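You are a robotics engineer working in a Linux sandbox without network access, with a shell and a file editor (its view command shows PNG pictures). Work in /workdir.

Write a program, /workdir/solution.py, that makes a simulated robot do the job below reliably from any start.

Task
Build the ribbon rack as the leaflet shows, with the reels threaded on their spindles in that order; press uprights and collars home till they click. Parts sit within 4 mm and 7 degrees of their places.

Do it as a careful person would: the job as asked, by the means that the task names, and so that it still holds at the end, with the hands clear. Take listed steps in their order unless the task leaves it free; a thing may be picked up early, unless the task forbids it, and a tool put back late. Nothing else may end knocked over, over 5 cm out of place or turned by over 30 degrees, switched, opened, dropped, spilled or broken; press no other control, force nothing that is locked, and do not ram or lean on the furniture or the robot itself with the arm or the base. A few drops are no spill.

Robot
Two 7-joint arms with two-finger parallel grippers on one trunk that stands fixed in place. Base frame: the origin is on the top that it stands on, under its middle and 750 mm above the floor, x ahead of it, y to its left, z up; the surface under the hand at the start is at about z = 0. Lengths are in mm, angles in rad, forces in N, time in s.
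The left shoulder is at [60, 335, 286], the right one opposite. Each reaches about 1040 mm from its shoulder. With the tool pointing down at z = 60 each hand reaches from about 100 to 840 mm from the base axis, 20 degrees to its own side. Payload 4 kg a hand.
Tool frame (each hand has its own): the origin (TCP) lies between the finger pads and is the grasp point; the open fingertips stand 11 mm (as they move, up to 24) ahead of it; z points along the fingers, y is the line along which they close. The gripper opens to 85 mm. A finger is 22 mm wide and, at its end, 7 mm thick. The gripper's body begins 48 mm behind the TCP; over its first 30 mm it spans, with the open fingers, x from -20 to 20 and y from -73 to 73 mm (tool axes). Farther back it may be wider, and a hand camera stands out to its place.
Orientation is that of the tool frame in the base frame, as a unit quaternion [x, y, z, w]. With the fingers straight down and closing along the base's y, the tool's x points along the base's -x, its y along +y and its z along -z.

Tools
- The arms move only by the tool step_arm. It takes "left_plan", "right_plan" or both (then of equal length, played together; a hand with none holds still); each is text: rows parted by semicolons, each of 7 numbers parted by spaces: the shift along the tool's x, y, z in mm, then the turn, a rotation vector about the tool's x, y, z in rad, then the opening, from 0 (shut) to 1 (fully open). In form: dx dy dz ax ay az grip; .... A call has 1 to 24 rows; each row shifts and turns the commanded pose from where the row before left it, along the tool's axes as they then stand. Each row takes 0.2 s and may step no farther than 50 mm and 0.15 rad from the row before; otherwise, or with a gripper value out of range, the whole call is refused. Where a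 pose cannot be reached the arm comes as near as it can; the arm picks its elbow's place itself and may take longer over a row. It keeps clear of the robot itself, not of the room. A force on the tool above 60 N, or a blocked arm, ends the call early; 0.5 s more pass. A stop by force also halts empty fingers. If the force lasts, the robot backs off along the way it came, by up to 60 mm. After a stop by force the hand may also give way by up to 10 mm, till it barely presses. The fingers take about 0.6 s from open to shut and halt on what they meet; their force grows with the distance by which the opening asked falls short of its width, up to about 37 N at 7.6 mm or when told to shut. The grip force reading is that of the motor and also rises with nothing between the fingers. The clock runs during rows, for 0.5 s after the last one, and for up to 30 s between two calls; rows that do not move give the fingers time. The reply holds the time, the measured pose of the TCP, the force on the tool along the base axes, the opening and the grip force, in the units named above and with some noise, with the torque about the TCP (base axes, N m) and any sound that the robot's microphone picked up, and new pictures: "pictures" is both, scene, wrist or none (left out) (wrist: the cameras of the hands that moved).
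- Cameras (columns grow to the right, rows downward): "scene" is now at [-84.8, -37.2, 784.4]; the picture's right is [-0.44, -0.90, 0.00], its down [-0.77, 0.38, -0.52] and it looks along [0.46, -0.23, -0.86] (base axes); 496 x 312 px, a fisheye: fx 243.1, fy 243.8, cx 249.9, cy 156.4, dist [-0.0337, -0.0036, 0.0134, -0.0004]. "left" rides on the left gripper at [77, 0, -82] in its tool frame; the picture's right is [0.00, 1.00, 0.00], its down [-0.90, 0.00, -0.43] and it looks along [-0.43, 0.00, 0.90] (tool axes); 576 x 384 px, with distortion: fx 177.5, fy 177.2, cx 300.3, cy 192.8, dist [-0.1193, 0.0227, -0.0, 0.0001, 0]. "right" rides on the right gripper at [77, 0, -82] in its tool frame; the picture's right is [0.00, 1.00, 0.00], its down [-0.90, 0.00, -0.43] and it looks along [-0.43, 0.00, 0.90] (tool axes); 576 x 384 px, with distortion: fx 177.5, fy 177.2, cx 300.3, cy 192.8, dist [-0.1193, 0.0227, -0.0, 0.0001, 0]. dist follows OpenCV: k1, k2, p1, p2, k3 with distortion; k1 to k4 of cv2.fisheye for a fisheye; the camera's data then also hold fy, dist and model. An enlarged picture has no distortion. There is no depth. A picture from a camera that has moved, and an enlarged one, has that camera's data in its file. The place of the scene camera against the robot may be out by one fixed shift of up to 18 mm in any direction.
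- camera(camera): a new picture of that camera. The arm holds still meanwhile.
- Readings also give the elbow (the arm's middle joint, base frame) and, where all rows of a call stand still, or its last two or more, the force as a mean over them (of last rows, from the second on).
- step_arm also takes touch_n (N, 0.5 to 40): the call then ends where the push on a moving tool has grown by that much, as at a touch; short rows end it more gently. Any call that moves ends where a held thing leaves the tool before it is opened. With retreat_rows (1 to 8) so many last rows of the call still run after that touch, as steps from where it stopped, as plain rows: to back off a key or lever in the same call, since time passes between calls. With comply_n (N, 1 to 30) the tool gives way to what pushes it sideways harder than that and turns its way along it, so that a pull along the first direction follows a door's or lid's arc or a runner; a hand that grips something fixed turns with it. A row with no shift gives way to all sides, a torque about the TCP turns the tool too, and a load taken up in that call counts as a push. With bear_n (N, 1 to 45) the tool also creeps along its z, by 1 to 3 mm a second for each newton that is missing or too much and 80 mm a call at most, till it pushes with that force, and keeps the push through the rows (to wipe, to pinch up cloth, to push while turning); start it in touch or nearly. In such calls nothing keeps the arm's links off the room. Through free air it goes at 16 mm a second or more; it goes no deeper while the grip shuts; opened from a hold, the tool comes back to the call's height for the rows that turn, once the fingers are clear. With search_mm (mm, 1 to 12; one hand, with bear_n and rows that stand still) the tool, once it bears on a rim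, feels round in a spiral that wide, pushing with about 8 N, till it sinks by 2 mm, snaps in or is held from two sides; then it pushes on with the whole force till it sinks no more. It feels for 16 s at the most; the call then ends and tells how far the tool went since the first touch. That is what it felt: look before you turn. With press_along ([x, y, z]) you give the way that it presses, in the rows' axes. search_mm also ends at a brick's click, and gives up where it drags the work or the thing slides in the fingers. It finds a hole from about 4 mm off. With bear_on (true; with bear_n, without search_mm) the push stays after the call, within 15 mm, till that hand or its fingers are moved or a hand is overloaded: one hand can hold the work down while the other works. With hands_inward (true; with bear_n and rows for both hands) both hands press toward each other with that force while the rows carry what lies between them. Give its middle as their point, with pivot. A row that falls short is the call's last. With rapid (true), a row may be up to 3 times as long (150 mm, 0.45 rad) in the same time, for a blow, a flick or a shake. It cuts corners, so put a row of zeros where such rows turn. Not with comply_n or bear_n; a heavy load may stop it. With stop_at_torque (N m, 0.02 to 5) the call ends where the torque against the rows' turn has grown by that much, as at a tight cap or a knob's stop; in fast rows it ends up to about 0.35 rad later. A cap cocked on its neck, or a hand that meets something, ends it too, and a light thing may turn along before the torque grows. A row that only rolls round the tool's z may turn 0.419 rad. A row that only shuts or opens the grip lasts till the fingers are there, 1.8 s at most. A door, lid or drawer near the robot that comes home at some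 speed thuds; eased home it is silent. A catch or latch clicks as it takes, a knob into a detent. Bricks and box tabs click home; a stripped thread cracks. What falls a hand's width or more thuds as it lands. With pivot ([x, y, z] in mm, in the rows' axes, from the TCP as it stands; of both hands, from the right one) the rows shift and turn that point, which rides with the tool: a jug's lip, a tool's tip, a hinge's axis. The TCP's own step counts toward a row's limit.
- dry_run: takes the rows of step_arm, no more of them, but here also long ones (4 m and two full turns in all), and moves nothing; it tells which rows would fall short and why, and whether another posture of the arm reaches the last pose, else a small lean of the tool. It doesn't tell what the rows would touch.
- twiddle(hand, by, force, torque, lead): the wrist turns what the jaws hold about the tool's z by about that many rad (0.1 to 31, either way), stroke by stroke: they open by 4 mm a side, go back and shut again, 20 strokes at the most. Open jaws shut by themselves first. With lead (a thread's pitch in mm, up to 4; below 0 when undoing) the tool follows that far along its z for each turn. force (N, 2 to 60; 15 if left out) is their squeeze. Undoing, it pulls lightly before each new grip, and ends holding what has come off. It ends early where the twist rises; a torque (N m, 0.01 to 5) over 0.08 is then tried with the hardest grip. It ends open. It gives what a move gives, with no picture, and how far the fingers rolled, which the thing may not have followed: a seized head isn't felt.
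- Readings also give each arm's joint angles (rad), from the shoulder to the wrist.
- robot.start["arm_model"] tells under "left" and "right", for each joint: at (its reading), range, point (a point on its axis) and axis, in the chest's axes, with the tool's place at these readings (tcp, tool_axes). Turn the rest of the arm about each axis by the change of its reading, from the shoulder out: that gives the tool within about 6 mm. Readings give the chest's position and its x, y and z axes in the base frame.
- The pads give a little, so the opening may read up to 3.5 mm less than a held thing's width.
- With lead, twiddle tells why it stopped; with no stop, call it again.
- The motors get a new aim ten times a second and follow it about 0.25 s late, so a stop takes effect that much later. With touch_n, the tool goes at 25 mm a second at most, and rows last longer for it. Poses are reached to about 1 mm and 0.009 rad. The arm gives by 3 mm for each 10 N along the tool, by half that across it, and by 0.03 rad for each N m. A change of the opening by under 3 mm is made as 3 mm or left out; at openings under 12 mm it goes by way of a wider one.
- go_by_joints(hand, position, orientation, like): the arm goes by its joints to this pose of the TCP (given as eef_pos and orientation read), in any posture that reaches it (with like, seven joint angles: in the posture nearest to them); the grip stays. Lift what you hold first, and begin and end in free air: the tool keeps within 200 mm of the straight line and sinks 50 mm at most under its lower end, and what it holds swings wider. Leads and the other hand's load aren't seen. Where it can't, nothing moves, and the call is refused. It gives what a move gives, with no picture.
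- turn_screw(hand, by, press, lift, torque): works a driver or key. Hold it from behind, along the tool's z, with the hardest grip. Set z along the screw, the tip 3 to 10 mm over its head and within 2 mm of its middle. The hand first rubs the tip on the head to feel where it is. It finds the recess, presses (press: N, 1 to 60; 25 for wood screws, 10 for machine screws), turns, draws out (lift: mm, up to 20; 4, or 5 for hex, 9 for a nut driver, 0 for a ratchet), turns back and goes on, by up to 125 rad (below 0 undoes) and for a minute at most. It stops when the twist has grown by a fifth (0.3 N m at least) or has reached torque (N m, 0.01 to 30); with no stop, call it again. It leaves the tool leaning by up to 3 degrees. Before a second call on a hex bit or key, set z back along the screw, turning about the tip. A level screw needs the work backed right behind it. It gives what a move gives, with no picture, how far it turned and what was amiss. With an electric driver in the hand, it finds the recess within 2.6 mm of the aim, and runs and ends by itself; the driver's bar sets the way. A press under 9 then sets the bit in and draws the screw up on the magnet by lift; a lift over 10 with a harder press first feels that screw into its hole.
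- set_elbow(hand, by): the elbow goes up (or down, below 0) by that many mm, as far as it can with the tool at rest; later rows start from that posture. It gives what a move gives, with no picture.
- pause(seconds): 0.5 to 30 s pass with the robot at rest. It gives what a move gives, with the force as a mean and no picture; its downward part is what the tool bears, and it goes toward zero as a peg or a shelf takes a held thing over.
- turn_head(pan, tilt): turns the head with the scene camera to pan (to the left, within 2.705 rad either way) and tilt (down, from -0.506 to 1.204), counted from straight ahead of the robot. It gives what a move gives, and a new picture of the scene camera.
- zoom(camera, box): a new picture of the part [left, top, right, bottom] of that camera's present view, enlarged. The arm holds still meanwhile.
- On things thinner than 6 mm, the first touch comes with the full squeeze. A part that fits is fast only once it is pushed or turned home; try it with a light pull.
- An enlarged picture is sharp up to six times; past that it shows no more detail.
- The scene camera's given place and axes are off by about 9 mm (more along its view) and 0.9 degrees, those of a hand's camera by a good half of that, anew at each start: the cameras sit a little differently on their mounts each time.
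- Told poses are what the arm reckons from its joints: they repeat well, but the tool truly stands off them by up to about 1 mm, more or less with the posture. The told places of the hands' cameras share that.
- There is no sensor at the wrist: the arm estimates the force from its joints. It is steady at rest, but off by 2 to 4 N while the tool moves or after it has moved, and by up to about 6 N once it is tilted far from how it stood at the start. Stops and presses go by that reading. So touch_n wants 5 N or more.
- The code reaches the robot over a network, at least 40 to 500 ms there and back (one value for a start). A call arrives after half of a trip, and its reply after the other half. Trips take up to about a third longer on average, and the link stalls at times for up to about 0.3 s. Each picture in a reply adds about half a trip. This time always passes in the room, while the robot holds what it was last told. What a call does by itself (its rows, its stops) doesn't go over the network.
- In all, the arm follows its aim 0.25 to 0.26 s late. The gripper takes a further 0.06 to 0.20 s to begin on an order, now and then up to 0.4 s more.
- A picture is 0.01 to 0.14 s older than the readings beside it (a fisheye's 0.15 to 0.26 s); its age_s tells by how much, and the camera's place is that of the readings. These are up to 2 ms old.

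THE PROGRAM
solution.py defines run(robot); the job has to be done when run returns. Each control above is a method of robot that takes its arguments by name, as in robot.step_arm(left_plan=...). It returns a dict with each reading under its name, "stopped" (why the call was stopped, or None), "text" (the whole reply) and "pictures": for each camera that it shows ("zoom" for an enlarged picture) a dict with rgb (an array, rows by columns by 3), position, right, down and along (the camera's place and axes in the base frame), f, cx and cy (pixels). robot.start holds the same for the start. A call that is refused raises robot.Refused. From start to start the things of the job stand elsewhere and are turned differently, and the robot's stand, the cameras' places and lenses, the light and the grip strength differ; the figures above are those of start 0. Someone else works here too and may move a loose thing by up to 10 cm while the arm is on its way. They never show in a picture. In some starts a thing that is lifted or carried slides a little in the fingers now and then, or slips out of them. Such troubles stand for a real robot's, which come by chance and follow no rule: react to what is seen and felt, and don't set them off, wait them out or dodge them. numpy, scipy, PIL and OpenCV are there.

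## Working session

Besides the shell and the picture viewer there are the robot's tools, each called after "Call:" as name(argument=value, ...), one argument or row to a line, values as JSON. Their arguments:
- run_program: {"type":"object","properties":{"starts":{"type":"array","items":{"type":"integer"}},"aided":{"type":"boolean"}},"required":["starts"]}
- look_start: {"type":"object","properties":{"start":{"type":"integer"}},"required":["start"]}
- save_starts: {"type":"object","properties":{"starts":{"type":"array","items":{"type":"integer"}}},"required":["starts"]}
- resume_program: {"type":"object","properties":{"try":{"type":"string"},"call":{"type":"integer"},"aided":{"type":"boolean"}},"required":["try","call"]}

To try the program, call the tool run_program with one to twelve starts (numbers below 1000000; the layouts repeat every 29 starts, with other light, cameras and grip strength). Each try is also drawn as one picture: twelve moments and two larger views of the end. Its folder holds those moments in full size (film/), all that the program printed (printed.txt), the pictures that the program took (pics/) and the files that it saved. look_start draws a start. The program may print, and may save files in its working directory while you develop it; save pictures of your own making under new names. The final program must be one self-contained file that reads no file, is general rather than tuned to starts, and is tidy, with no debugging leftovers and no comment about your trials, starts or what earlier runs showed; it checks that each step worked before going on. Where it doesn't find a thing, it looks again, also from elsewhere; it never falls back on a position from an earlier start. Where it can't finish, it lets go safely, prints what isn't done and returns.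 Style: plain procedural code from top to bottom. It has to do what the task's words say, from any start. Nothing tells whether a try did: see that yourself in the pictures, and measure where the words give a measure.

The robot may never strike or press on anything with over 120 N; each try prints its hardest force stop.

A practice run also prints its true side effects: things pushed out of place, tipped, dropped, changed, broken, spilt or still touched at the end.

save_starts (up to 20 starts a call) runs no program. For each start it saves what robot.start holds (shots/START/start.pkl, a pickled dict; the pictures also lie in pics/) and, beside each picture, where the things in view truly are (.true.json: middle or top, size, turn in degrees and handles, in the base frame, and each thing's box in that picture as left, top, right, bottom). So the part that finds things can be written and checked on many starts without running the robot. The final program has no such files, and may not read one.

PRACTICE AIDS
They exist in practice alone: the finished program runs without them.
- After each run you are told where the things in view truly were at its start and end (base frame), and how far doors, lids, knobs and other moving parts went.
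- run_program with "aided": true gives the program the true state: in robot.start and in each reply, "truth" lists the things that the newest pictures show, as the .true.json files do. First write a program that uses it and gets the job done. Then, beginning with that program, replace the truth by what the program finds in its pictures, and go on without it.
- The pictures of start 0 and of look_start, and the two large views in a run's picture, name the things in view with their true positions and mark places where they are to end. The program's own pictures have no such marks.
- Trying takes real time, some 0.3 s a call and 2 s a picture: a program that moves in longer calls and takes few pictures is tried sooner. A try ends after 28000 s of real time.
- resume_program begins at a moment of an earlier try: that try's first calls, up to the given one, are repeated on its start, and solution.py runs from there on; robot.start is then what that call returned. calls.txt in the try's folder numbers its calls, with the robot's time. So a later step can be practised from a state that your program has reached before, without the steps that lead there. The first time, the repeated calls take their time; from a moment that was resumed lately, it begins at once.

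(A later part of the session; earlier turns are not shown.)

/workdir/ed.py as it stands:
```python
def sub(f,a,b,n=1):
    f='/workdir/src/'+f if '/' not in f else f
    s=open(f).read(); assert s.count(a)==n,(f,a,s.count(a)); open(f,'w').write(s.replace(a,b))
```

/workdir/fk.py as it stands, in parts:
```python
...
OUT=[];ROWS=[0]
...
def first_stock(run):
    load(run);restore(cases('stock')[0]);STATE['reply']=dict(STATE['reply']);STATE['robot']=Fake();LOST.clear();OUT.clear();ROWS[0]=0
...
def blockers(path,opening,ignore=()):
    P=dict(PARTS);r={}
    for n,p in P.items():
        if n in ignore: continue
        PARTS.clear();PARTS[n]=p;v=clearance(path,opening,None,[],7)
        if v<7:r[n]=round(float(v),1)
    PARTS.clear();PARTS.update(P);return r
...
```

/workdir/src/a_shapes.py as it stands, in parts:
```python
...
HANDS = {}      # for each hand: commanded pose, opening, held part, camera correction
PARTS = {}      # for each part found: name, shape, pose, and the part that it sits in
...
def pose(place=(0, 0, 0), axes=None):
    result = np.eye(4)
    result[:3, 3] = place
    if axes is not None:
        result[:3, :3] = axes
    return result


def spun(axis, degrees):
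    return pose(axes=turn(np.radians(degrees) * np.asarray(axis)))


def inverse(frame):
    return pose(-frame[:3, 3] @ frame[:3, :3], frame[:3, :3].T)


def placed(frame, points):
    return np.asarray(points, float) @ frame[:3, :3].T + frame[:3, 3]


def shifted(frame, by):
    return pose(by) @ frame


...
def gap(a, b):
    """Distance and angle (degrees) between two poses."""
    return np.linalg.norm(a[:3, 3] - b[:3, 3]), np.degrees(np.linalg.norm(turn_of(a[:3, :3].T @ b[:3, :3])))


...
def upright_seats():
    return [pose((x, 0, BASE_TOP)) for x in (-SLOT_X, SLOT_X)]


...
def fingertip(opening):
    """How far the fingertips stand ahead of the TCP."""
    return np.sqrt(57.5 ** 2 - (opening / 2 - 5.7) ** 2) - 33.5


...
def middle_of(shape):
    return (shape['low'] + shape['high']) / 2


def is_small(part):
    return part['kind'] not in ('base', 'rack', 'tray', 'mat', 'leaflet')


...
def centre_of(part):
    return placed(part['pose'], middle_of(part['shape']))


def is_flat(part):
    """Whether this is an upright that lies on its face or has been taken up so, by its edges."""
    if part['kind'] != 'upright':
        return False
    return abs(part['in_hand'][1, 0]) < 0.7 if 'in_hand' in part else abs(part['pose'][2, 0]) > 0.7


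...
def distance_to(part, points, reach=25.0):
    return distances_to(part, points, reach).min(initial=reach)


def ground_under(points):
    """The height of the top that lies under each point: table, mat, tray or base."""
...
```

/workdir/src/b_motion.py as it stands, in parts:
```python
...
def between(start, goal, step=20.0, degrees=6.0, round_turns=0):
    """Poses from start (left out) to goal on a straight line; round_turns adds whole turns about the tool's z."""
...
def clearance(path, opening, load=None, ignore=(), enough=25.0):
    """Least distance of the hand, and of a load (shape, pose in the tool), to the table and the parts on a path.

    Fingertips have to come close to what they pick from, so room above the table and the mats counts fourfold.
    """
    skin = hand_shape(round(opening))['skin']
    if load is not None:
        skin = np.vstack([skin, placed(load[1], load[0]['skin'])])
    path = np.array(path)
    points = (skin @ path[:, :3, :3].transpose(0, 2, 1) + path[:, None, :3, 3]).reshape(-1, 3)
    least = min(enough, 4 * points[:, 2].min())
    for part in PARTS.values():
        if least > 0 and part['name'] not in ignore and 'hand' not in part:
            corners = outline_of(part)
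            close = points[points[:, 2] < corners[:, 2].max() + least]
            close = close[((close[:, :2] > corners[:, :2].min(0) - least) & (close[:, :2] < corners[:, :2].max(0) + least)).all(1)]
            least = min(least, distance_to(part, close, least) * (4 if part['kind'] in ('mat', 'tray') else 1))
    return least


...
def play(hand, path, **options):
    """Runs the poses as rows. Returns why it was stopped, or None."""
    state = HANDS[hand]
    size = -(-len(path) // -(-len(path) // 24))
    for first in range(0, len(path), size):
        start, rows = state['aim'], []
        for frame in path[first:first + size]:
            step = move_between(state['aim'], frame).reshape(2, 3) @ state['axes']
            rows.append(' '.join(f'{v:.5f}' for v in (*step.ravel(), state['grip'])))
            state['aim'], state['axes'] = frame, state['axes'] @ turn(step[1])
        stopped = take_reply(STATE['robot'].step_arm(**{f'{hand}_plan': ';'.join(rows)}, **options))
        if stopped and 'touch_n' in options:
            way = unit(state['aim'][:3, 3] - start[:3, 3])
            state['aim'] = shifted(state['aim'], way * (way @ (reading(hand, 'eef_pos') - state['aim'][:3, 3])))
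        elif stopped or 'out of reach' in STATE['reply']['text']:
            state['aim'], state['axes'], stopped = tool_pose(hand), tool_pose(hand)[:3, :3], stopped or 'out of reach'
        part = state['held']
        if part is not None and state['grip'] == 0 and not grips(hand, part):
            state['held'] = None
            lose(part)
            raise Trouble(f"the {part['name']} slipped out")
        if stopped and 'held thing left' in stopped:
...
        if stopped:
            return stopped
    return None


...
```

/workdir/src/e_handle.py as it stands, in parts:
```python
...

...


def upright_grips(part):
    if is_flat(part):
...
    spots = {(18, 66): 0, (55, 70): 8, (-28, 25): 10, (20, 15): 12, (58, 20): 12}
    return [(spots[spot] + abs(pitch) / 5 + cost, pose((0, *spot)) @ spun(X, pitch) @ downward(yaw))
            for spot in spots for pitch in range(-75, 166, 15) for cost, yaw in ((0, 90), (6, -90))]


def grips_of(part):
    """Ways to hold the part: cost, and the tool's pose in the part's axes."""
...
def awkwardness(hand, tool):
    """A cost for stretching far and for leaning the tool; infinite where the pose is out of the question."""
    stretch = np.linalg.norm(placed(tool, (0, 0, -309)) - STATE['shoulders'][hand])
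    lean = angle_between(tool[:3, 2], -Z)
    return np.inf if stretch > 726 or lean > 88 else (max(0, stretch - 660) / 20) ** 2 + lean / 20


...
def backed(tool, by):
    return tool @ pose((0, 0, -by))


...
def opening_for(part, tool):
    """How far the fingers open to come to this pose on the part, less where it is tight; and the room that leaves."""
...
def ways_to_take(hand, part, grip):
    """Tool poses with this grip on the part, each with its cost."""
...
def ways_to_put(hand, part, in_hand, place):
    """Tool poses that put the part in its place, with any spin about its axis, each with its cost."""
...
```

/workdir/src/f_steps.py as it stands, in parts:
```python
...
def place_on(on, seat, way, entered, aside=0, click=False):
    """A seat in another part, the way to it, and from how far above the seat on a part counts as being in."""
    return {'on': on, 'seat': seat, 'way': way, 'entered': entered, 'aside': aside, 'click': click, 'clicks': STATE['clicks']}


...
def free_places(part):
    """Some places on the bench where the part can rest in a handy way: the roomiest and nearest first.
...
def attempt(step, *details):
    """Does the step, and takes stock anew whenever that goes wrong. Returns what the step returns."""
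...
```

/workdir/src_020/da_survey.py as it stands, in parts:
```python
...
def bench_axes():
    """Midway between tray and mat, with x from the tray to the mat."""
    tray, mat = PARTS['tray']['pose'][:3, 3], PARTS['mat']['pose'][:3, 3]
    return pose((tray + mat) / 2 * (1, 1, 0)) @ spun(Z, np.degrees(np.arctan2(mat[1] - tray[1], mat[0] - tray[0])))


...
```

```bash
cd /workdir; cat > /tmp/e3.py <<'EOF'
exec(open('/workdir/ed.py').read())
def cut(f,a,b,new):
    f='/workdir/src/'+f; s=open(f).read(); i=s.index(a); j=s.index(b,i) if b else len(s); open(f,'w').write(s[:i]+new+s[j:])
EOF
python3 - <<'EOF'
exec(open('/tmp/e3.py').read())
sub('b_motion.py',"""            return play(hand, between(state['aim'], path[-1]), **options)
""","""            reached = np.argmin([sum(gap(state['aim'], frame)) for frame in path])
            return play(hand, between(state['aim'], path[reached]) + path[reached + 1:], **options)
""")
cut('e_handle.py','def upright_grips(part):',"    spots = {(18, 66)",'''def edge_grip(face, pitch, y, side):
    """Fingers on the tenon and the horns of an upright with this face up; the pads' lowest corners are at this y."""
    cos, sin = np.cos(np.radians(pitch)), np.sin(np.radians(pitch))
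    along, up = np.array([-face * cos, sin, 0]), np.array([face * sin, cos, 0])
    return pose((-5.3 * face, y, 23) + 11 * up - fingertip(70) * along, np.c_[side * up, np.cross(along, side * up), along])


def upright_grips(part):
    if is_flat(part):
        return [(abs(pitch - 25) / 5, edge_grip(np.sign(part['pose'][2, 0]), pitch, y, side))
                for pitch, y in ((15, -20), (30, -17.5), (45, -11.6)) for side in (1, -1)]
''')
EOF
cat > t19.py <<'EOF'
"""flat upright: flow"""
exec(open('/workdir/fk.py').read())
rng=np.random.default_rng(int(sys.argv[2]) if len(sys.argv)>2 else 0)
for trial in range(6):
    first_stock(sys.argv[1]);p=PARTS['upright 1'];p['on']=None
    while 1:
        f=bench_axes()@pose((rng.uniform(-300,150),rng.uniform(-120,120),0))@spun(Z,rng.uniform(0,360))@spun(Y,rng.choice([90,-90]))@pose(-middle_of(p['shape']))
        skin=placed(f,p['shape']['skin']);g=ground_under(skin)
        f=shifted(f,(6+g.max())*Z);skin=placed(f,p['shape']['skin'])
        if np.mean(g==g.max())>.7 and all(distance_to(o,skin)>(-0.1 if not is_small(o) else 3) for o in PARTS.values() if o is not p): break
    p['pose']=f;t=time.process_time();c=centre_of(p).round()
    try: 
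        attempt(fill, place_on(PARTS['base'], upright_seats()[1], [(0, 0, 22)], 5, click=True), ['upright 1'], ('right', 'left'));r='OK'
    except Stop: r='FAIL'
    print(c,r,OUT,round(time.process_time()-t),flush=True)
EOF
timeout 550 python3 t19.py 020_start0
```

```text
Looking again: the upright 1 cannot be taken.
[528. -23.  30.] FAIL [] 0
Looking again: the upright 1 cannot be taken.
[503. -43.  30.] FAIL [] 0
Looking again: there is no way to get the upright 1 to its place.
[587. -90.   6.] FAIL ['white:r27'] 3
Looking again: the upright 1 cannot be taken.
[436. -68.  30.] FAIL [] 0
Looking again: there is no way to get the upright 1 to its place.
[437.  10.  30.] FAIL ['purple:r27'] 3
Looking again: the upright 1 cannot be taken.
[511. -22.  30.] FAIL [] 0
```

```bash
cd /workdir; python3 - <<'EOF'
exec(open('/tmp/e3.py').read())
sub('b_motion.py',"(4 if part['kind'] in ('mat', 'tray') else 1)","(4 if part['kind'] in ('mat', 'tray', 'base') else 1)")
sub('b_motion.py',"so room above the table and the mats counts fourfold","so room above table, mats and base counts fourfold")
EOF
cat >> t19.py <<'EOF'
    if r=='FAIL' and len(sys.argv)>3:
        for hand in HANDS:
            for cst,g in grips_of(p):
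                tl=p['pose']@g;print(hand,round(awkwardness(hand,tl),1),blockers([tl,shifted(tl,20*Z)],70,[p['name']]),opening_for(p,tl),blockers([backed(tl,d) for d in (0,12,35,70)],82),len(ways_to_take(hand,p,g)),[len(ways_to_put(hand,p,inverse(g),pl)) for pl in free_places(p)[:8]] if hand=='right' else '')
EOF
timeout 550 python3 t19.py 020_start0 0 v
```

```text
[528. -23.  30.] OK ['upright 1:r90', 'upright 1:l30'] 3
Looking again: there is no way to get the upright 1 to its place.
[503. -43.  30.] FAIL ['upright 1:r90'] 3
left inf {'base': -582.1, 'tray': -582.1, 'mat': -582.1, 'leaflet': -582.1, 'upright 2': -582.1, 'spindle 2': -582.1, 'bar': -582.1, 'green': -582.1, 'red': -582.1, 'purple': -582.1, 'teal': -582.1, 'blue': -582.1, 'yellow': -582.1, 'pink': -582.1, 'orange': -582.1, 'white': -582.1, 'spindle 1': -582.1, 'collar 1': -582.1, 'collar 2': -582.1} (24.0, np.float64(-852.5403872477768)) {'base': -852.5, 'tray': -852.5, 'mat': -852.5, 'leaflet': -852.5, 'upright 1': -852.5, 'upright 2': -852.5, 'spindle 2': -852.5, 'bar': -852.5, 'green': -852.5, 'red': -852.5, 'purple': -852.5, 'teal': -852.5, 'blue': -852.5, 'yellow': -852.5, 'pink': -852.5, 'orange': -852.5, 'white': -852.5, 'spindle 1': -852.5, 'collar 1': -852.5, 'collar 2': -852.5} 0 
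left inf {'base': -582.1, 'tray': -582.1, 'mat': -582.1, 'leaflet': -582.1, 'upright 2': -582.1, 'spindle 2': -582.1, 'bar': -582.1, 'green': -582.1, 'red': -582.1, 'purple': -582.1, 'teal': -582.1, 'blue': -582.1, 'yellow': -582.1, 'pink': -582.1, 'orange': -582.1, 'white': -582.1, 'spindle 1': -582.1, 'collar 1': -582.1, 'collar 2': -582.1} (24.0, np.float64(-852.5403872477768)) {'base': -852.5, 'tray': -852.5, 'mat': -852.5, 'leaflet': -852.5, 'upright 1': -852.5, 'upright 2': -852.5, 'spindle 2': -852.5, 'bar': -852.5, 'green': -852.5, 'red': -852.5, 'purple': -852.5, 'teal': -852.5, 'blue': -852.5, 'yellow': -852.5, 'pink': -852.5, 'orange': -852.5, 'white': -852.5, 'spindle 1': -852.5, 'collar 1': -852.5, 'collar 2': -852.5} 0 
left inf {'base': -538.8, 'tray': -538.8, 'mat': -538.8, 'leaflet': -538.8, 'upright 2': -538.8, 'spindle 2': -538.8, 'bar': -538.8, 'green': -538.8, 'red': -538.8, 'purple': -538.8, 'teal': -538.8, 'blue': -538.8, 'yellow': -538.8, 'pink': -538.8, 'orange': -538.8, 'white': -538.8, 'spindle 1': -538.8, 'collar 1': -538.8, 'collar 2': -538.8} (24.0, np.float64(-781.3074360871934)) {'base': -781.3, 'tray': -781.3, 'mat': -781.3, 'leaflet': -781.3, 'upright 1': -781.3, 'upright 2': -781.3, 'spindle 2': -781.3, 'bar': -781.3, 'green': -781.3, 'red': -781.3, 'purple': -781.3, 'teal': -781.3, 'blue': -781.3, 'yellow': -781.3, 'pink': -781.3, 'orange': -781.3, 'white': -781.3, 'spindle 1': -781.3, 'collar 1': -781.3, 'collar 2': -781.3} 0 
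left inf {'base': -558.5, 'tray': -558.5, 'mat': -558.5, 'leaflet': -558.5, 'upright 2': -558.5, 'spindle 2': -558.5, 'bar': -558.5, 'green': -558.5, 'red': -558.5, 'purple': -558.5, 'teal': -558.5, 'blue': -558.5, 'yellow': -558.5, 'pink': -558.5, 'orange': -558.5, 'white': -558.5, 'spindle 1': -558.5, 'collar 1': -558.5, 'collar 2': -558.5} (24.0, np.float64(-800.9536070147142)) {'base': -801.0, 'tray': -801.0, 'mat': -801.0, 'leaflet': -801.0, 'upright 1': -801.0, 'upright 2': -801.0, 'spindle 2': -801.0, 'bar': -801.0, 'green': -801.0, 'red': -801.0, 'purple': -801.0, 'teal': -801.0, 'blue': -801.0, 'yellow': -801.0, 'pink': -801.0, 'orange': -801.0, 'white': -801.0, 'spindle 1': -801.0, 'collar 1': -801.0, 'collar 2': -801.0} 0 
left inf {'base': -443.2, 'tray': -443.2, 'mat': -443.2, 'leaflet': -443.2, 'upright 2': -443.2, 'spindle 2': -443.2, 'bar': -443.2, 'green': -443.2, 'red': -443.2, 'purple': -443.2, 'teal': -443.2, 'blue': -443.2, 'yellow': -443.2, 'pink': -443.2, 'orange': -443.2, 'white': -443.2, 'spindle 1': -443.2, 'collar 1': -443.2, 'collar 2': -443.2} (24.0, np.float64(-641.1555544218262)) {'base': -641.2, 'tray': -641.2, 'mat': -641.2, 'leaflet': -641.2, 'upright 1': -641.2, 'upright 2': -641.2, 'spindle 2': -641.2, 'bar': -641.2, 'green': -641.2, 'red': -641.2, 'purple': -641.2, 'teal': -641.2, 'blue': -641.2, 'yellow': -641.2, 'pink': -641.2, 'orange': -641.2, 'white': -641.2, 'spindle 1': -641.2, 'collar 1': -641.2, 'collar 2': -641.2} 0 
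left inf {'base': -508.2, 'tray': -508.2, 'mat': -508.2, 'leaflet': -508.2, 'upright 2': -508.2, 'spindle 2': -508.2, 'bar': -508.2, 'green': -508.2, 'red': -508.2, 'purple': -508.2, 'teal': -508.2, 'blue': -508.2, 'yellow': -508.2, 'pink': -508.2, 'orange': -508.2, 'white': -508.2, 'spindle 1': -508.2, 'collar 1': -508.2, 'collar 2': -508.2} (24.0, np.float64(-706.209378290989)) {'base': -706.2, 'tray': -706.2, 'mat': -706.2, 'leaflet': -706.2, 'upright 1': -706.2, 'upright 2': -706.2, 'spindle 2': -706.2, 'bar': -706.2, 'green': -706.2, 'red': -706.2, 'purple': -706.2, 'teal': -706.2, 'blue': -706.2, 'yellow': -706.2, 'pink': -706.2, 'orange': -706.2, 'white': -706.2, 'spindle 1': -706.2, 'collar 1': -706.2, 'collar 2': -706.2} 0 
left inf {'base': -301.6, 'tray': -301.6, 'mat': -301.6, 'leaflet': -301.6, 'upright 2': -301.6, 'spindle 2': -301.6, 'bar': -301.6, 'green': -301.6, 'red': -301.6, 'purple': -301.6, 'teal': -301.6, 'blue': -301.6, 'yellow': -301.6, 'pink': -301.6, 'orange': -301.6, 'white': -301.6, 'spindle 1': -301.6, 'collar 1': -301.6, 'collar 2': -301.6} (24.0, np.float64(-441.63586137523447)) {'base': -441.6, 'tray': -441.6, 'mat': -441.6, 'leaflet': -441.6, 'upright 1': -441.6, 'upright 2': -441.6, 'spindle 2': -441.6, 'bar': -441.6, 'green': -441.6, 'red': -441.6, 'purple': -441.6, 'teal': -441.6, 'blue': -441.6, 'yellow': -441.6, 'pink': -441.6, 'orange': -441.6, 'white': -441.6, 'spindle 1': -441.6, 'collar 1': -441.6, 'collar 2': -441.6} 0 
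left inf {'base': -407.7, 'tray': -407.7, 'mat': -407.7, 'leaflet': -407.7, 'upright 2': -407.7, 'spindle 2': -407.7, 'bar': -407.7, 'green': -407.7, 'red': -407.7, 'purple': -407.7, 'teal': -407.7, 'blue': -407.7, 'yellow': -407.7, 'pink': -407.7, 'orange': -407.7, 'white': -407.7, 'spindle 1': -407.7, 'collar 1': -407.7, 'collar 2': -407.7} (24.0, np.float64(-547.6640275958827)) {'base': -547.7, 'tray': -547.7, 'mat': -547.7, 'leaflet': -547.7, 'upright 1': -547.7, 'upright 2': -547.7, 'spindle 2': -547.7, 'bar': -547.7, 'green': -547.7, 'red': -547.7, 'purple': -547.7, 'teal': -547.7, 'blue': -547.7, 'yellow': -547.7, 'pink': -547.7, 'orange': -547.7, 'white': -547.7, 'spindle 1': -547.7, 'collar 1': -547.7, 'collar 2': -547.7} 0 
left inf {'base': -123.9, 'tray': -123.9, 'mat': -123.9, 'leaflet': -123.9, 'upright 2': -123.9, 'spindle 2': -123.9, 'bar': -123.9, 'green': -123.9, 'red': -123.9, 'purple': -123.9, 'teal': -123.9, 'blue': -123.9, 'yellow': -123.9, 'pink': -123.9, 'orange': -123.9, 'white': -123.9, 'spindle 1': -123.9, 'collar 1': -123.9, 'collar 2': -123.9} (24.0, np.float64(-196.34529430666058)) {'base': -196.3, 'tray': -196.3, 'mat': -196.3, 'leaflet': -196.3, 'upright 1': -196.3, 'upright 2': -196.3, 'spindle 2': -196.3, 'bar': -196.3, 'green': -196.3, 'red': -196.3, 'purple': -196.3, 'teal': -196.3, 'blue': -196.3, 'yellow': -196.3, 'pink': -196.3, 'orange': -196.3, 'white': -196.3, 'spindle 1': -196.3, 'collar 1': -196.3, 'collar 2': -196.3} 0 
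left inf {'base': -266.4, 'tray': -266.4, 'mat': -266.4, 'leaflet': -266.4, 'upright 2': -266.4, 'spindle 2': -266.4, 'bar': -266.4, 'green': -266.4, 'red': -266.4, 'purple': -266.4, 'teal': -266.4, 'blue': -266.4, 'yellow': -266.4, 'pink': -266.4, 'orange': -266.4, 'white': -266.4, 'spindle 1': -266.4, 'collar 1': -266.4, 'collar 2': -266.4} (24.0, np.float64(-338.856339684286)) {'base': -338.9, 'tray': -338.9, 'mat': -338.9, 'leaflet': -338.9, 'upright 1': -338.9, 'upright 2': -338.9, 'spindle 2': -338.9, 'bar': -338.9, 'green': -338.9, 'red': -338.9, 'purple': -338.9, 'teal': -338.9, 'blue': -338.9, 'yellow': -338.9, 'pink': -338.9, 'orange': -338.9, 'white': -338.9, 'spindle 1': -338.9, 'collar 1': -338.9, 'collar 2': -338.9} 0 
left inf {'tray': -11.2, 'bar': -2.5} (24.0, np.float64(-15.078273191213611)) {'tray': -15.1, 'bar': -2.5, 'spindle 1': 7.0, 'collar 1': 1.8} 0 
left inf {'base': -166.0, 'tray': -166.0, 'mat': -166.0, 'leaflet': -166.0, 'upright 2': -166.0, 'spindle 2': -166.0, 'bar': -166.0, 'green': -166.0, 'red': -166.0, 'purple': -166.0, 'teal': -166.0, 'blue': -166.0, 'yellow': -166.0, 'pink': -166.0, 'orange': -166.0, 'white': -166.0, 'spindle 1': -166.0, 'collar 1': -166.0, 'collar 2': -166.0} (24.0, np.float64(-166.00000000000009)) {'base': -166.0, 'tray': -166.0, 'mat': -166.0, 'leaflet': -166.0, 'upright 1': -166.0, 'upright 2': -166.0, 'spindle 2': -166.0, 'bar': -166.0, 'green': -166.0, 'red': -166.0, 'purple': -166.0, 'teal': -166.0, 'blue': -166.0, 'yellow': -166.0, 'pink': -166.0, 'orange': -166.0, 'white': -166.0, 'spindle 1': -166.0, 'collar 1': -166.0, 'collar 2': -166.0} 0 
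left inf {'bar': 3.8} (24.0, np.float64(3.7819498216795484)) {'bar': 3.8} 0 
left inf {'base': -38.6, 'tray': -38.6, 'mat': -38.6, 'leaflet': -38.6, 'upright 2': -38.6, 'spindle 2': -38.6, 'bar': -38.6, 'green': -38.6, 'red': -38.6, 'purple': -38.6, 'teal': -38.6, 'blue': -38.6, 'yellow': -38.6, 'pink': -38.6, 'orange': -38.6, 'white': -38.6, 'spindle 1': -38.6, 'collar 1': -38.6, 'collar 2': -38.6} (24.0, np.float64(-38.62624736536196)) {'base': -38.6, 'tray': -38.6, 'mat': -38.6, 'leaflet': -38.6, 'upright 1': -38.6, 'upright 2': -38.6, 'spindle 2': -38.6, 'bar': -38.6, 'green': -38.6, 'red': -38.6, 'purple': -38.6, 'teal': -38.6, 'blue': -38.6, 'yellow': -38.6, 'pink': -38.6, 'orange': -38.6, 'white': -38.6, 'spindle 1': -38.6, 'collar 1': -38.6, 'collar 2': -38.6} 0 
left inf {} (24.0, 5) {} 0 
left inf {'tray': 4.3} (24.0, np.float64(4.273242315398875)) {'tray': 4.3} 0 
left inf {} (24.0, 5) {} 0 
left inf {} (24.0, 5) {} 0 
left inf {} (24.0, 5) {} 0 
left inf {} (24.0, 5) {} 0 
left inf {} (24.0, np.float64(4.714285714285552)) {'upright 1': 6.8} 0 
left inf {} (24.0, np.float64(0.865362928960451)) {'upright 1': 0.9} 0 
left inf {} (24.0, np.float64(-3.3333333333332575)) {'upright 1': -3.3} 0 
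left inf {} (24.0, np.float64(-3.3333333333332575)) {'upright 1': -3.3} 0 
left 2.8 {} (24.0, np.float64(-3.333333333333485)) {'upright 1': -3.3} 0 
left 2.8 {} (24.0, np.float64(-5.754910219862381)) {'upright 1': -5.8} 0 
left 1.5 {} (24.0, np.float64(-3.3333333333333712)) {'upright 1': -3.3} 0 
left 1.5 {} (24.0, np.float64(-4.067453548369414)) {'upright 1': -4.1} 0 
left 2.3 {} (24.0, np.float64(-4.661948417680719)) {'upright 1': -4.7} 0 
left 2.3 {} (24.0, np.float64(-3.333333333333485)) {'upright 1': -3.3} 0 
left 3.0 {'white': 1.3} (24.0, np.float64(-3.893920339161369)) {'upright 1': -3.9, 'white': 1.3} 0 
left 3.0 {} (24.0, np.float64(-3.333333333333485)) {'upright 1': -3.3} 0 
left 3.8 {'base': -38.6, 'tray': -38.6, 'mat': -38.6, 'leaflet': -38.6, 'upright 2': -38.6, 'spindle 2': -38.6, 'bar': -38.6, 'green': -38.6, 'red': -38.6, 'purple': -38.6, 'teal': -38.6, 'blue': -38.6, 'yellow': -38.6, 'pink': -38.6, 'orange': -38.6, 'white': -38.6, 'spindle 1': -38.6, 'collar 1': -38.6, 'collar 2': -38.6} (24.0, np.float64(-38.62624736536185)) {'base': -38.6, 'tray': -38.6, 'mat': -38.6, 'leaflet': -38.6, 'upright 1': -38.6, 'upright 2': -38.6, 'spindle 2': -38.6, 'bar': -38.6, 'green': -38.6, 'red': -38.6, 'purple': -38.6, 'teal': -38.6, 'blue': -38.6, 'yellow': -38.6, 'pink': -38.6, 'orange': -38.6, 'white': -38.6, 'spindle 1': -38.6, 'collar 1': -38.6, 'collar 2': -38.6} 0 
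left 3.8 {} (24.0, np.float64(-3.333333333333485)) {'upright 1': -3.3} 0 
left inf {'base': -730.1, 'tray': -730.1, 'mat': -730.1, 'leaflet': -730.1, 'upright 2': -730.1, 'spindle 2': -730.1, 'bar': -730.1, 'green': -730.1, 'red': -730.1, 'purple': -730.1, 'teal': -730.1, 'blue': -730.1, 'yellow': -730.1, 'pink': -730.1, 'orange': -730.1, 'white': -730.1, 'spindle 1': -730.1, 'collar 1': -730.1, 'collar 2': -730.1} (24.0, np.float64(-1000.5403872477767)) {'base': -1000.5, 'tray': -1000.5, 'mat': -1000.5, 'leaflet': -1000.5, 'upright 1': -1000.5, 'upright 2': -1000.5, 'spindle 2': -1000.5, 'bar': -1000.5, 'green': -1000.5, 'red': -1000.5, 'purple': -1000.5, 'teal': -1000.5, 'blue': -1000.5, 'yellow': -1000.5, 'pink': -1000.5, 'orange': -1000.5, 'white': -1000.5, 'spindle 1': -1000.5, 'collar 1': -1000.5, 'collar 2': -1000.5} 0 
left inf {'base': -730.1, 'tray': -730.1, 'mat': -730.1, 'leaflet': -730.1, 'upright 2': -730.1, 'spindle 2': -730.1, 'bar': -730.1, 'green': -730.1, 'red': -730.1, 'purple': -730.1, 'teal': -730.1, 'blue': -730.1, 'yellow': -730.1, 'pink': -730.1, 'orange': -730.1, 'white': -730.1, 'spindle 1': -730.1, 'collar 1': -730.1, 'collar 2': -730.1} (24.0, np.float64(-1000.5403872477767)) {'base': -1000.5, 'tray': -1000.5, 'mat': -1000.5, 'leaflet': -1000.5, 'upright 1': -1000.5, 'upright 2': -1000.5, 'spindle 2': -1000.5, 'bar': -1000.5, 'green': -1000.5, 'red': -1000.5, 'purple': -1000.5, 'teal': -1000.5, 'blue': -1000.5, 'yellow': -1000.5, 'pink': -1000.5, 'orange': -1000.5, 'white': -1000.5, 'spindle 1': -1000.5, 'collar 1': -1000.5, 'collar 2': -1000.5} 0 
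left inf {'base': -686.8, 'tray': -686.8, 'mat': -686.8, 'leaflet': -686.8, 'upright 2': -686.8, 'spindle 2': -686.8, 'bar': -686.8, 'green': -686.8, 'red': -686.8, 'purple': -686.8, 'teal': -686.8, 'blue': -686.8, 'yellow': -686.8, 'pink': -686.8, 'orange': -686.8, 'white': -686.8, 'spindle 1': -686.8, 'collar 1': -686.8, 'collar 2': -686.8} (24.0, np.float64(-929.3074360871934)) {'base': -929.3, 'tray': -929.3, 'mat': -929.3, 'leaflet': -929.3, 'upright 1': -929.3, 'upright 2': -929.3, 'spindle 2': -929.3, 'bar': -929.3, 'green': -929.3, 'red': -929.3, 'purple': -929.3, 'teal': -929.3, 'blue': -929.3, 'yellow': -929.3, 'pink': -929.3, 'orange': -929.3, 'white': -929.3, 'spindle 1': -929.3, 'collar 1': -929.3, 'collar 2': -929.3} 0 
left inf {'base': -706.5, 'tray': -706.5, 'mat': -706.5, 'leaflet': -706.5, 'upright 2': -706.5, 'spindle 2': -706.5, 'bar': -706.5, 'green': -706.5, 'red': -706.5, 'purple': -706.5, 'teal': -706.5, 'blue': -706.5, 'yellow': -706.5, 'pink': -706.5, 'orange': -706.5, 'white': -706.5, 'spindle 1': -706.5, 'collar 1': -706.5, 'collar 2': -706.5} (24.0, np.float64(-948.9536070147142)) {'base': -949.0, 'tray': -949.0, 'mat': -949.0, 'leaflet': -949.0, 'upright 1': -949.0, 'upright 2': -949.0, 'spindle 2': -949.0, 'bar': -949.0, 'green': -949.0, 'red': -949.0, 'purple': -949.0, 'teal': -949.0, 'blue': -949.0, 'yellow': -949.0, 'pink': -949.0, 'orange': -949.0, 'white': -949.0, 'spindle 1': -949.0, 'collar 1': -949.0, 'collar 2': -949.0} 0 
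left inf {'base': -591.2, 'tray': -591.2, 'mat': -591.2, 'leaflet': -591.2, 'upright 2': -591.2, 'spindle 2': -591.2, 'bar': -591.2, 'green': -591.2, 'red': -591.2, 'purple': -591.2, 'teal': -591.2, 'blue': -591.2, 'yellow': -591.2, 'pink': -591.2, 'orange': -591.2, 'white': -591.2, 'spindle 1': -591.2, 'collar 1': -591.2, 'collar 2': -591.2} (24.0, np.float64(-789.1555544218262)) {'base': -789.2, 'tray': -789.2, 'mat': -789.2, 'leaflet': -789.2, 'upright 1': -789.2, 'upright 2': -789.2, 'spindle 2': -789.2, 'bar': -789.2, 'green': -789.2, 'red': -789.2, 'purple': -789.2, 'teal': -789.2, 'blue': -789.2, 'yellow': -789.2, 'pink': -789.2, 'orange': -789.2, 'white': -789.2, 'spindle 1': -789.2, 'collar 1': -789.2, 'collar 2': -789.2} 0 
left inf {'base': -656.2, 'tray': -656.2, 'mat': -656.2, 'leaflet': -656.2, 'upright 2': -656.2, 'spindle 2': -656.2, 'bar': -656.2, 'green': -656.2, 'red': -656.2, 'purple': -656.2, 'teal': -656.2, 'blue': -656.2, 'yellow': -656.2, 'pink': -656.2, 'orange': -656.2, 'white': -656.2, 'spindle 1': -656.2, 'collar 1': -656.2, 'collar 2': -656.2} (24.0, np.float64(-854.209378290989)) {'base': -854.2, 'tray': -854.2, 'mat': -854.2, 'leaflet': -854.2, 'upright 1': -854.2, 'upright 2': -854.2, 'spindle 2': -854.2, 'bar': -854.2, 'green': -854.2, 'red': -854.2, 'purple': -854.2, 'teal': -854.2, 'blue': -854.2, 'yellow': -854.2, 'pink': -854.2, 'orange': -854.2, 'white': -854.2, 'spindle 1': -854.2, 'collar 1': -854.2, 'collar 2': -854.2} 0 
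< truncated lines 44-327 >
...collar 1': -6.3, 'collar 2': -6.3} (24.0, np.float64(-28.015825729243844)) {'base': 5.3, 'tray': 5.3, 'mat': 5.3, 'leaflet': 5.3, 'upright 1': -4.8, 'upright 2': 5.3, 'spindle 2': 5.3, 'bar': 3.5, 'green': 5.3, 'red': 5.3, 'purple': 5.3, 'teal': 5.3, 'blue': 5.3, 'yellow': 5.3, 'pink': 5.3, 'orange': 5.3, 'white': 5.3, 'spindle 1': 5.3, 'collar 1': 5.3, 'collar 2': 5.3} 0 [1, 0, 1, 0, 1, 1, 0, 0]
right 1.5 {'base': -7.3, 'tray': -7.3, 'mat': -7.3, 'leaflet': -7.3, 'upright 2': -7.3, 'spindle 2': -7.3, 'bar': -7.3, 'green': -7.3, 'red': -7.3, 'purple': -7.3, 'teal': -7.3, 'blue': -7.3, 'yellow': -7.3, 'pink': -7.3, 'orange': -7.3, 'white': -7.3, 'spindle 1': -7.3, 'collar 1': -7.3, 'collar 2': -7.3} (24.0, np.float64(-33.939262110587876)) {'base': 6.8, 'tray': 6.8, 'mat': 6.8, 'leaflet': 6.8, 'upright 1': -4.7, 'upright 2': 6.8, 'spindle 2': 6.8, 'bar': 6.8, 'green': 6.8, 'red': 6.8, 'purple': 6.8, 'teal': 6.8, 'blue': 6.8, 'yellow': 6.8, 'pink': 6.8, 'orange': 6.8, 'white': 6.8, 'spindle 1': 6.8, 'collar 1': 6.8, 'collar 2': 6.8} 0 [0, 0, 0, 0, 0, 0, 0, 0]
right 1.5 {'base': -7.3, 'tray': -7.3, 'mat': -7.3, 'leaflet': -7.3, 'upright 2': -7.3, 'spindle 2': -7.3, 'bar': -7.3, 'green': -7.3, 'red': -7.3, 'purple': -7.3, 'teal': -7.3, 'blue': -7.3, 'yellow': -7.3, 'pink': -7.3, 'orange': -7.3, 'white': -7.3, 'spindle 1': -7.3, 'collar 1': -7.3, 'collar 2': -7.3} (24.0, np.float64(-33.93926211058786)) {'base': 6.8, 'tray': 6.8, 'mat': 6.8, 'leaflet': 6.8, 'upright 1': -6.0, 'upright 2': 6.8, 'spindle 2': 6.8, 'bar': 6.8, 'green': 6.8, 'red': 6.8, 'purple': 6.8, 'teal': 6.8, 'blue': 6.8, 'yellow': 6.8, 'pink': 6.8, 'orange': 6.8, 'white': 6.8, 'spindle 1': 6.8, 'collar 1': 6.8, 'collar 2': 6.8} 0 [0, 0, 0, 0, 0, 0, 0, 0]
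right 0.8 {'base': -3.1, 'tray': -3.1, 'mat': -3.1, 'leaflet': -3.1, 'upright 2': -3.1, 'spindle 2': -3.1, 'bar': -3.1, 'green': -3.1, 'red': -3.1, 'purple': -3.1, 'teal': -3.1, 'blue': -3.1, 'yellow': -3.1, 'pink': -3.1, 'orange': -3.1, 'white': -3.1, 'spindle 1': -3.1, 'collar 1': -3.1, 'collar 2': -3.1} (24.0, np.float64(-32.77940954684742)) {'upright 1': -4.1} 0 [0, 0, 0, 0, 0, 0, 0, 0]
right 0.8 {'base': -3.1, 'tray': -3.1, 'mat': -3.1, 'leaflet': -3.1, 'upright 2': -3.1, 'spindle 2': -3.1, 'bar': -3.1, 'green': -3.1, 'red': -3.1, 'purple': -3.1, 'teal': -3.1, 'blue': -3.1, 'yellow': -3.1, 'pink': -3.1, 'orange': -3.1, 'white': -3.1, 'spindle 1': -3.1, 'collar 1': -3.1, 'collar 2': -3.1} (24.0, np.float64(-32.77940954684742)) {'upright 1': -6.0} 0 [0, 0, 0, 0, 0, 0, 0, 0]
right 0.0 {'base': 6.1, 'tray': 6.1, 'mat': 6.1, 'leaflet': 6.1, 'upright 2': 6.1, 'spindle 2': 6.1, 'bar': 6.1, 'green': 6.1, 'red': 6.1, 'purple': 6.1, 'teal': 6.1, 'blue': 6.1, 'yellow': 6.1, 'pink': 6.1, 'orange': 6.1, 'white': 6.1, 'spindle 1': 6.1, 'collar 1': 6.1, 'collar 2': 6.1} (24.0, np.float64(-24.615310073494427)) {'upright 1': -6.0} 0 [1, 0, 1, 1, 1, 1, 1, 1]
right 0.0 {'base': 6.1, 'tray': 6.1, 'mat': 6.1, 'leaflet': 6.1, 'upright 2': 6.1, 'spindle 2': 6.1, 'bar': 6.1, 'green': 6.1, 'red': 6.1, 'purple': 6.1, 'teal': 6.1, 'blue': 6.1, 'yellow': 6.1, 'pink': 6.1, 'orange': 6.1, 'white': 6.1, 'spindle 1': 6.1, 'collar 1': 6.1, 'collar 2': 6.1} (24.0, np.float64(-24.615310073494427)) {'upright 1': -6.0} 0 [1, 0, 1, 1, 1, 1, 1, 1]
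right 0.8 {'base': -3.1, 'tray': -3.1, 'mat': -3.1, 'leaflet': -3.1, 'upright 2': -3.1, 'spindle 2': -3.1, 'bar': -3.1, 'green': -3.1, 'red': -3.1, 'purple': -3.1, 'teal': -3.1, 'blue': -3.1, 'yellow': -3.1, 'pink': -3.1, 'orange': -3.1, 'white': -3.1, 'spindle 1': -3.1, 'collar 1': -3.1, 'collar 2': -3.1} (24.0, np.float64(-32.77940954684742)) {'upright 1': -6.0} 0 [0, 0, 0, 0, 0, 0, 0, 0]
right 0.8 {'base': -3.1, 'tray': -3.1, 'mat': -3.1, 'leaflet': -3.1, 'upright 2': -3.1, 'spindle 2': -3.1, 'bar': -3.1, 'green': -3.1, 'red': -3.1, 'purple': -3.1, 'teal': -3.1, 'blue': -3.1, 'yellow': -3.1, 'pink': -3.1, 'orange': -3.1, 'white': -3.1, 'spindle 1': -3.1, 'collar 1': -3.1, 'collar 2': -3.1} (24.0, np.float64(-32.77940954684742)) {'upright 1': -4.8} 0 [0, 0, 0, 0, 0, 0, 0, 0]
right 4.4 {'base': -7.3, 'tray': -7.3, 'mat': -7.3, 'leaflet': -7.3, 'upright 2': -7.3, 'spindle 2': -7.3, 'bar': -7.3, 'green': -7.3, 'red': -7.3, 'purple': -7.3, 'teal': -7.3, 'blue': -7.3, 'yellow': -7.3, 'pink': -7.3, 'orange': -7.3, 'white': -7.3, 'spindle 1': -7.3, 'collar 1': -7.3, 'collar 2': -7.3} (24.0, np.float64(-33.93926211058786)) {'base': 6.8, 'tray': 6.8, 'mat': 6.8, 'leaflet': 6.8, 'upright 1': -6.0, 'upright 2': 6.8, 'spindle 2': 6.8, 'bar': 6.8, 'green': 6.8, 'red': 6.8, 'purple': 6.8, 'teal': 6.8, 'blue': 6.8, 'yellow': 6.8, 'pink': 6.8, 'orange': 6.8, 'white': 6.8, 'spindle 1': 6.8, 'collar 1': 6.8, 'collar 2': 6.8} 0 [0, 0, 0, 0, 0, 0, 0, 0]
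right 4.4 {'base': -7.3, 'tray': -7.3, 'mat': -7.3, 'leaflet': -7.3, 'upright 2': -7.3, 'spindle 2': -7.3, 'bar': -7.3, 'green': -7.3, 'red': -7.3, 'purple': -7.3, 'teal': -7.3, 'blue': -7.3, 'yellow': -7.3, 'pink': -7.3, 'orange': -7.3, 'white': -7.3, 'spindle 1': -7.3, 'collar 1': -7.3, 'collar 2': -7.3} (24.0, np.float64(-33.939262110587876)) {'base': 6.8, 'tray': 6.8, 'mat': 6.8, 'leaflet': 6.8, 'upright 1': -4.7, 'upright 2': 6.8, 'spindle 2': 6.8, 'bar': 6.8, 'green': 6.8, 'red': 6.8, 'purple': 6.8, 'teal': 6.8, 'blue': 6.8, 'yellow': 6.8, 'pink': 6.8, 'orange': 6.8, 'white': 6.8, 'spindle 1': 6.8, 'collar 1': 6.8, 'collar 2': 6.8} 0 [0, 0, 0, 0, 0, 0, 0, 0]
right inf {'base': -6.3, 'tray': -6.3, 'mat': -6.3, 'leaflet': -6.3, 'upright 2': -6.3, 'spindle 2': -6.3, 'bar': -6.3, 'green': -6.3, 'red': -6.3, 'purple': -6.3, 'teal': -6.3, 'blue': -6.3, 'yellow': -6.3, 'pink': -6.3, 'orange': -6.3, 'white': -6.3, 'spindle 1': -6.3, 'collar 1': -6.3, 'collar 2': -6.3} (24.0, np.float64(-28.015825729243844)) {'base': 5.3, 'tray': 5.3, 'mat': 5.3, 'leaflet': 5.3, 'upright 1': -4.8, 'upright 2': 5.3, 'spindle 2': 5.3, 'bar': 5.3, 'green': 5.3, 'red': 5.3, 'purple': 5.3, 'teal': 5.3, 'blue': 5.3, 'yellow': 5.3, 'pink': 5.3, 'orange': 5.3, 'white': 1.1, 'spindle 1': 5.3, 'collar 1': 5.3, 'collar 2': 5.3} 0 [1, 0, 0, 1, 0, 1, 0, 1]
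right inf {'base': -6.3, 'tray': -6.3, 'mat': -6.3, 'leaflet': -6.3, 'upright 2': -6.3, 'spindle 2': -6.3, 'bar': -6.3, 'green': -6.3, 'red': -6.3, 'purple': -6.3, 'teal': -6.3, 'blue': -6.3, 'yellow': -6.3, 'pink': -6.3, 'orange': -6.3, 'white': -6.3, 'spindle 1': -6.3, 'collar 1': -6.3, 'collar 2': -6.3} (24.0, np.float64(-28.015825729243872)) {'base': 5.3, 'tray': 5.3, 'mat': 5.3, 'leaflet': 5.3, 'upright 1': -4.6, 'upright 2': 5.3, 'spindle 2': 5.3, 'bar': 5.3, 'green': 5.3, 'red': 5.3, 'purple': 5.3, 'teal': 5.3, 'blue': 5.3, 'yellow': 5.3, 'pink': 5.3, 'orange': 5.3, 'white': 5.3, 'spindle 1': 5.3, 'collar 1': 5.3, 'collar 2': 5.3} 0 [1, 0, 1, 1, 0, 1, 0, 1]
right inf {'base': -62.4, 'tray': -62.4, 'mat': -62.4, 'leaflet': -62.4, 'upright 2': -62.4, 'spindle 2': -62.4, 'bar': -62.4, 'green': -62.4, 'red': -62.4, 'purple': -62.4, 'teal': -62.4, 'blue': -62.4, 'yellow': -62.4, 'pink': -62.4, 'orange': -62.4, 'white': -62.4, 'spindle 1': -62.4, 'collar 1': -62.4, 'collar 2': -62.4} (24.0, np.float64(-62.4486372867093)) {'base': -62.4, 'tray': -62.4, 'mat': -62.4, 'leaflet': -62.4, 'upright 1': -62.4, 'upright 2': -62.4, 'spindle 2': -62.4, 'bar': -62.4, 'green': -62.4, 'red': -62.4, 'purple': -62.4, 'teal': -62.4, 'blue': -62.4, 'yellow': -62.4, 'pink': -62.4, 'orange': -62.4, 'white': -62.4, 'spindle 1': -62.4, 'collar 1': -62.4, 'collar 2': -62.4} 0 [0, 0, 0, 0, 0, 0, 0, 0]
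right inf {'base': -0.1, 'tray': -0.1, 'mat': -0.1, 'leaflet': -0.1, 'upright 2': -0.1, 'spindle 2': -0.1, 'bar': -0.1, 'green': -0.1, 'red': -0.1, 'purple': -0.1, 'teal': -0.1, 'blue': -0.1, 'yellow': -0.1, 'pink': -0.1, 'orange': -0.1, 'white': -0.1, 'spindle 1': -0.1, 'collar 1': -0.1, 'collar 2': -0.1} (24.0, np.float64(-15.412772803262513)) {'upright 1': -0.4, 'white': -1.2} 0 [1, 0, 0, 0, 0, 0, 0, 0]
right inf {'base': -198.6, 'tray': -198.6, 'mat': -198.6, 'leaflet': -198.6, 'upright 2': -198.6, 'spindle 2': -198.6, 'bar': -198.6, 'green': -198.6, 'red': -198.6, 'purple': -198.6, 'teal': -198.6, 'blue': -198.6, 'yellow': -198.6, 'pink': -198.6, 'orange': -198.6, 'white': -198.6, 'spindle 1': -198.6, 'collar 1': -198.6, 'collar 2': -198.6} (24.0, np.float64(-198.62624736536182)) {'base': -198.6, 'tray': -198.6, 'mat': -198.6, 'leaflet': -198.6, 'upright 1': -198.6, 'upright 2': -198.6, 'spindle 2': -198.6, 'bar': -198.6, 'green': -198.6, 'red': -198.6, 'purple': -198.6, 'teal': -198.6, 'blue': -198.6, 'yellow': -198.6, 'pink': -198.6, 'orange': -198.6, 'white': -198.6, 'spindle 1': -198.6, 'collar 1': -198.6, 'collar 2': -198.6} 0 [0, 0, 0, 0, 0, 0, 0, 0]
right inf {'base': -58.6, 'tray': -58.6, 'mat': -58.6, 'leaflet': -58.6, 'upright 2': -58.6, 'spindle 2': -58.6, 'bar': -58.6, 'green': -58.6, 'red': -58.6, 'purple': -58.6, 'teal': -58.6, 'blue': -58.6, 'yellow': -58.6, 'pink': -58.6, 'orange': -58.6, 'white': -58.6, 'spindle 1': -58.6, 'collar 1': -58.6, 'collar 2': -58.6} (24.0, np.float64(-58.64631117037814)) {'base': -58.6, 'tray': -58.6, 'mat': -58.6, 'leaflet': -58.6, 'upright 1': -58.6, 'upright 2': -58.6, 'spindle 2': -58.6, 'bar': -58.6, 'green': -58.6, 'red': -58.6, 'purple': -58.6, 'teal': -58.6, 'blue': -58.6, 'yellow': -58.6, 'pink': -58.6, 'orange':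 -58.6, 'white': -58.6, 'spindle 1': -58.6, 'collar 1': -58.6, 'collar 2': -58.6} 0 [0, 0, 0, 0, 0, 0, 0, 0]
Looking again: there is no way to get the upright 1 to its place.
[587. -90.   6.] FAIL ['white:r27'] 3
left 11.5 {'base': -14.0, 'tray': 2.8, 'mat': 2.8, 'leaflet': 2.8, 'upright 2': 2.8, 'spindle 2': 2.8, 'bar': 2.8, 'green': 2.8, 'red': 2.8, 'purple': 2.8, 'teal': 2.8, 'blue': 2.8, 'yellow': 2.8, 'pink': 2.8, 'orange': 2.8, 'white': 2.8, 'spindle 1': 2.8, 'collar 1': 2.8, 'collar 2': 2.8} (75.0, np.float64(-18.72127821492218)) {'base': -26.2, 'upright 1': 4.5} 0 
left 11.5 {'base': -10.0, 'tray': 2.8, 'mat': 2.8, 'leaflet': 2.8, 'upright 2': 2.8, 'spindle 2': 2.8, 'bar': 2.8, 'green': 2.8, 'red': 2.8, 'purple': 2.8, 'teal': 2.8, 'blue': 2.8, 'yellow': 2.8, 'pink': 2.8, 'orange': 2.8, 'white': 2.8, 'spindle 1': 2.8, 'collar 1': 2.8, 'collar 2': 2.8} (75.0, np.float64(-18.654480343748503)) {'base': -26.2, 'upright 1': 4.5} 0 
left inf {'base': -19.7, 'tray': 2.8, 'mat': 2.8, 'leaflet': 2.8, 'upright 2': 2.8, 'spindle 2': 2.8, 'bar': 2.8, 'green': 2.8, 'red': 2.8, 'purple': 2.8, 'teal': 2.8, 'blue': 2.8, 'yellow': 2.8, 'pink': 2.8, 'orange': 2.8, 'white': 2.8, 'spindle 1': 2.8, 'collar 1': 2.8, 'collar 2': 2.8} (75.0, np.float64(-25.354222074227607)) {'base': -32.0, 'upright 1': 5.0} 0 
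left inf {'base': -15.0, 'tray': 2.8, 'mat': 2.8, 'leaflet': 2.8, 'upright 2': 2.8, 'spindle 2': 2.8, 'bar': 2.8, 'green': 2.8, 'red': 2.8, 'purple': 2.8, 'teal': 2.8, 'blue': 2.8, 'yellow': 2.8, 'pink': 2.8, 'orange': 2.8, 'white': 2.8, 'spindle 1': 2.8, 'collar 1': 2.8, 'collar 2': 2.8} (75.0, np.float64(-21.542686407548274)) {'base': -32.0, 'upright 1': 5.0} 0 
left inf {'base': -19.7, 'tray': 2.8, 'mat': 2.8, 'leaflet': 2.8, 'upright 2': 2.8, 'spindle 2': 2.8, 'bar': 2.8, 'green': 2.8, 'red': 2.8, 'purple': 2.8, 'teal': 2.8, 'blue': 2.8, 'yellow': 2.8, 'pink': 2.8, 'orange': 2.8, 'white': 2.8, 'spindle 1': 2.8, 'collar 1': 2.8, 'collar 2': 2.8} (75.0, np.float64(-21.84124589045382)) {'base': -33.0, 'upright 1': 6.0} 0 
left inf {'base': -20.5, 'tray': 2.8, 'mat': 2.8, 'leaflet': 2.8, 'upright 2': 2.8, 'spindle 2': 2.8, 'bar': 2.8, 'green': 2.8, 'red': 2.8, 'purple': 2.8, 'teal': 2.8, 'blue': 2.8, 'yellow': 2.8, 'pink': 2.8, 'orange': 2.8, 'white': 2.8, 'spindle 1': -1.7, 'collar 1': 2.8, 'collar 2': -0.5} (75.0, np.float64(-23.726843206348363)) {'base': -29.8, 'upright 1': 6.0, 'spindle 1': -2.1, 'collar 2': -0.5} 0 
right 0.8 {'base': -14.0, 'tray': 2.8, 'mat': 2.8, 'leaflet': 2.8, 'upright 2': 2.8, 'spindle 2': 2.8, 'bar': 2.8, 'green': 2.8, 'red': 2.8, 'purple': 2.8, 'teal': 2.8, 'blue': 2.8, 'yellow': 2.8, 'pink': 2.8, 'orange': 2.8, 'white': 2.8, 'spindle 1': 2.8, 'collar 1': 2.8, 'collar 2': 2.8} (75.0, np.float64(-18.72127821492218)) {'base': -26.2, 'upright 1': 4.5} 0 [0, 0, 0, 0, 0, 1, 0, 1]
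right 0.8 {'base': -10.0, 'tray': 2.8, 'mat': 2.8, 'leaflet': 2.8, 'upright 2': 2.8, 'spindle 2': 2.8, 'bar': 2.8, 'green': 2.8, 'red': 2.8, 'purple': 2.8, 'teal': 2.8, 'blue': 2.8, 'yellow': 2.8, 'pink': 2.8, 'orange': 2.8, 'white': 2.8, 'spindle 1': 2.8, 'collar 1': 2.8, 'collar 2': 2.8} (75.0, np.float64(-18.654480343748503)) {'base': -26.2, 'upright 1': 4.5} 0 [0, 0, 0, 0, 0, 1, 0, 1]
right 1.5 {'base': -19.7, 'tray': 2.8, 'mat': 2.8, 'leaflet': 2.8, 'upright 2': 2.8, 'spindle 2': 2.8, 'bar': 2.8, 'green': 2.8, 'red': 2.8, 'purple': 2.8, 'teal': 2.8, 'blue': 2.8, 'yellow': 2.8, 'pink': 2.8, 'orange': 2.8, 'white': 2.8, 'spindle 1': 2.8, 'collar 1': 2.8, 'collar 2': 2.8} (75.0, np.float64(-25.354222074227607)) {'base': -32.0, 'upright 1': 5.0} 0 [0, 0, 0, 0, 0, 1, 0, 1]
right 1.5 {'base': -15.0, 'tray': 2.8, 'mat': 2.8, 'leaflet': 2.8, 'upright 2': 2.8, 'spindle 2': 2.8, 'bar': 2.8, 'green': 2.8, 'red': 2.8, 'purple': 2.8, 'teal': 2.8, 'blue': 2.8, 'yellow': 2.8, 'pink': 2.8, 'orange': 2.8, 'white': 2.8, 'spindle 1': 2.8, 'collar 1': 2.8, 'collar 2': 2.8} (75.0, np.float64(-21.542686407548274)) {'base': -32.0, 'upright 1': 5.0} 0 [0, 0, 0, 0, 0, 1, 0, 1]
right 2.3 {'base': -19.7, 'tray': 2.8, 'mat': 2.8, 'leaflet': 2.8, 'upright 2': 2.8, 'spindle 2': 2.8, 'bar': 2.8, 'green': 2.8, 'red': 2.8, 'purple': 2.8, 'teal': 2.8, 'blue': 2.8, 'yellow': 2.8, 'pink': 2.8, 'orange': 2.8, 'white': 2.8, 'spindle 1': 2.8, 'collar 1': 2.8, 'collar 2': 2.8} (75.0, np.float64(-21.84124589045382)) {'base': -33.0, 'upright 1': 6.0} 0 [0, 0, 0, 0, 0, 1, 0, 1]
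right 2.3 {'base': -20.5, 'tray': 2.8, 'mat': 2.8, 'leaflet': 2.8, 'upright 2': 2.8, 'spindle 2': 2.8, 'bar': 2.8, 'green': 2.8, 'red': 2.8, 'purple': 2.8, 'teal': 2.8, 'blue': 2.8, 'yellow': 2.8, 'pink': 2.8, 'orange': 2.8, 'white': 2.8, 'spindle 1': -1.7, 'collar 1': 2.8, 'collar 2': -0.5} (75.0, np.float64(-23.726843206348363)) {'base': -29.8, 'upright 1': 6.0, 'spindle 1': -2.1, 'collar 2': -0.5} 0 [0, 0, 0, 0, 0, 1, 0, 1]
[436. -68.  30.] OK ['upright 1:r90', 'upright 1:l30'] 3
[437.  10.  30.] OK ['upright 1:r90', 'upright 1:l30'] 3
[511. -22.  30.] OK ['upright 1:r90', 'upright 1:l30'] 2
```

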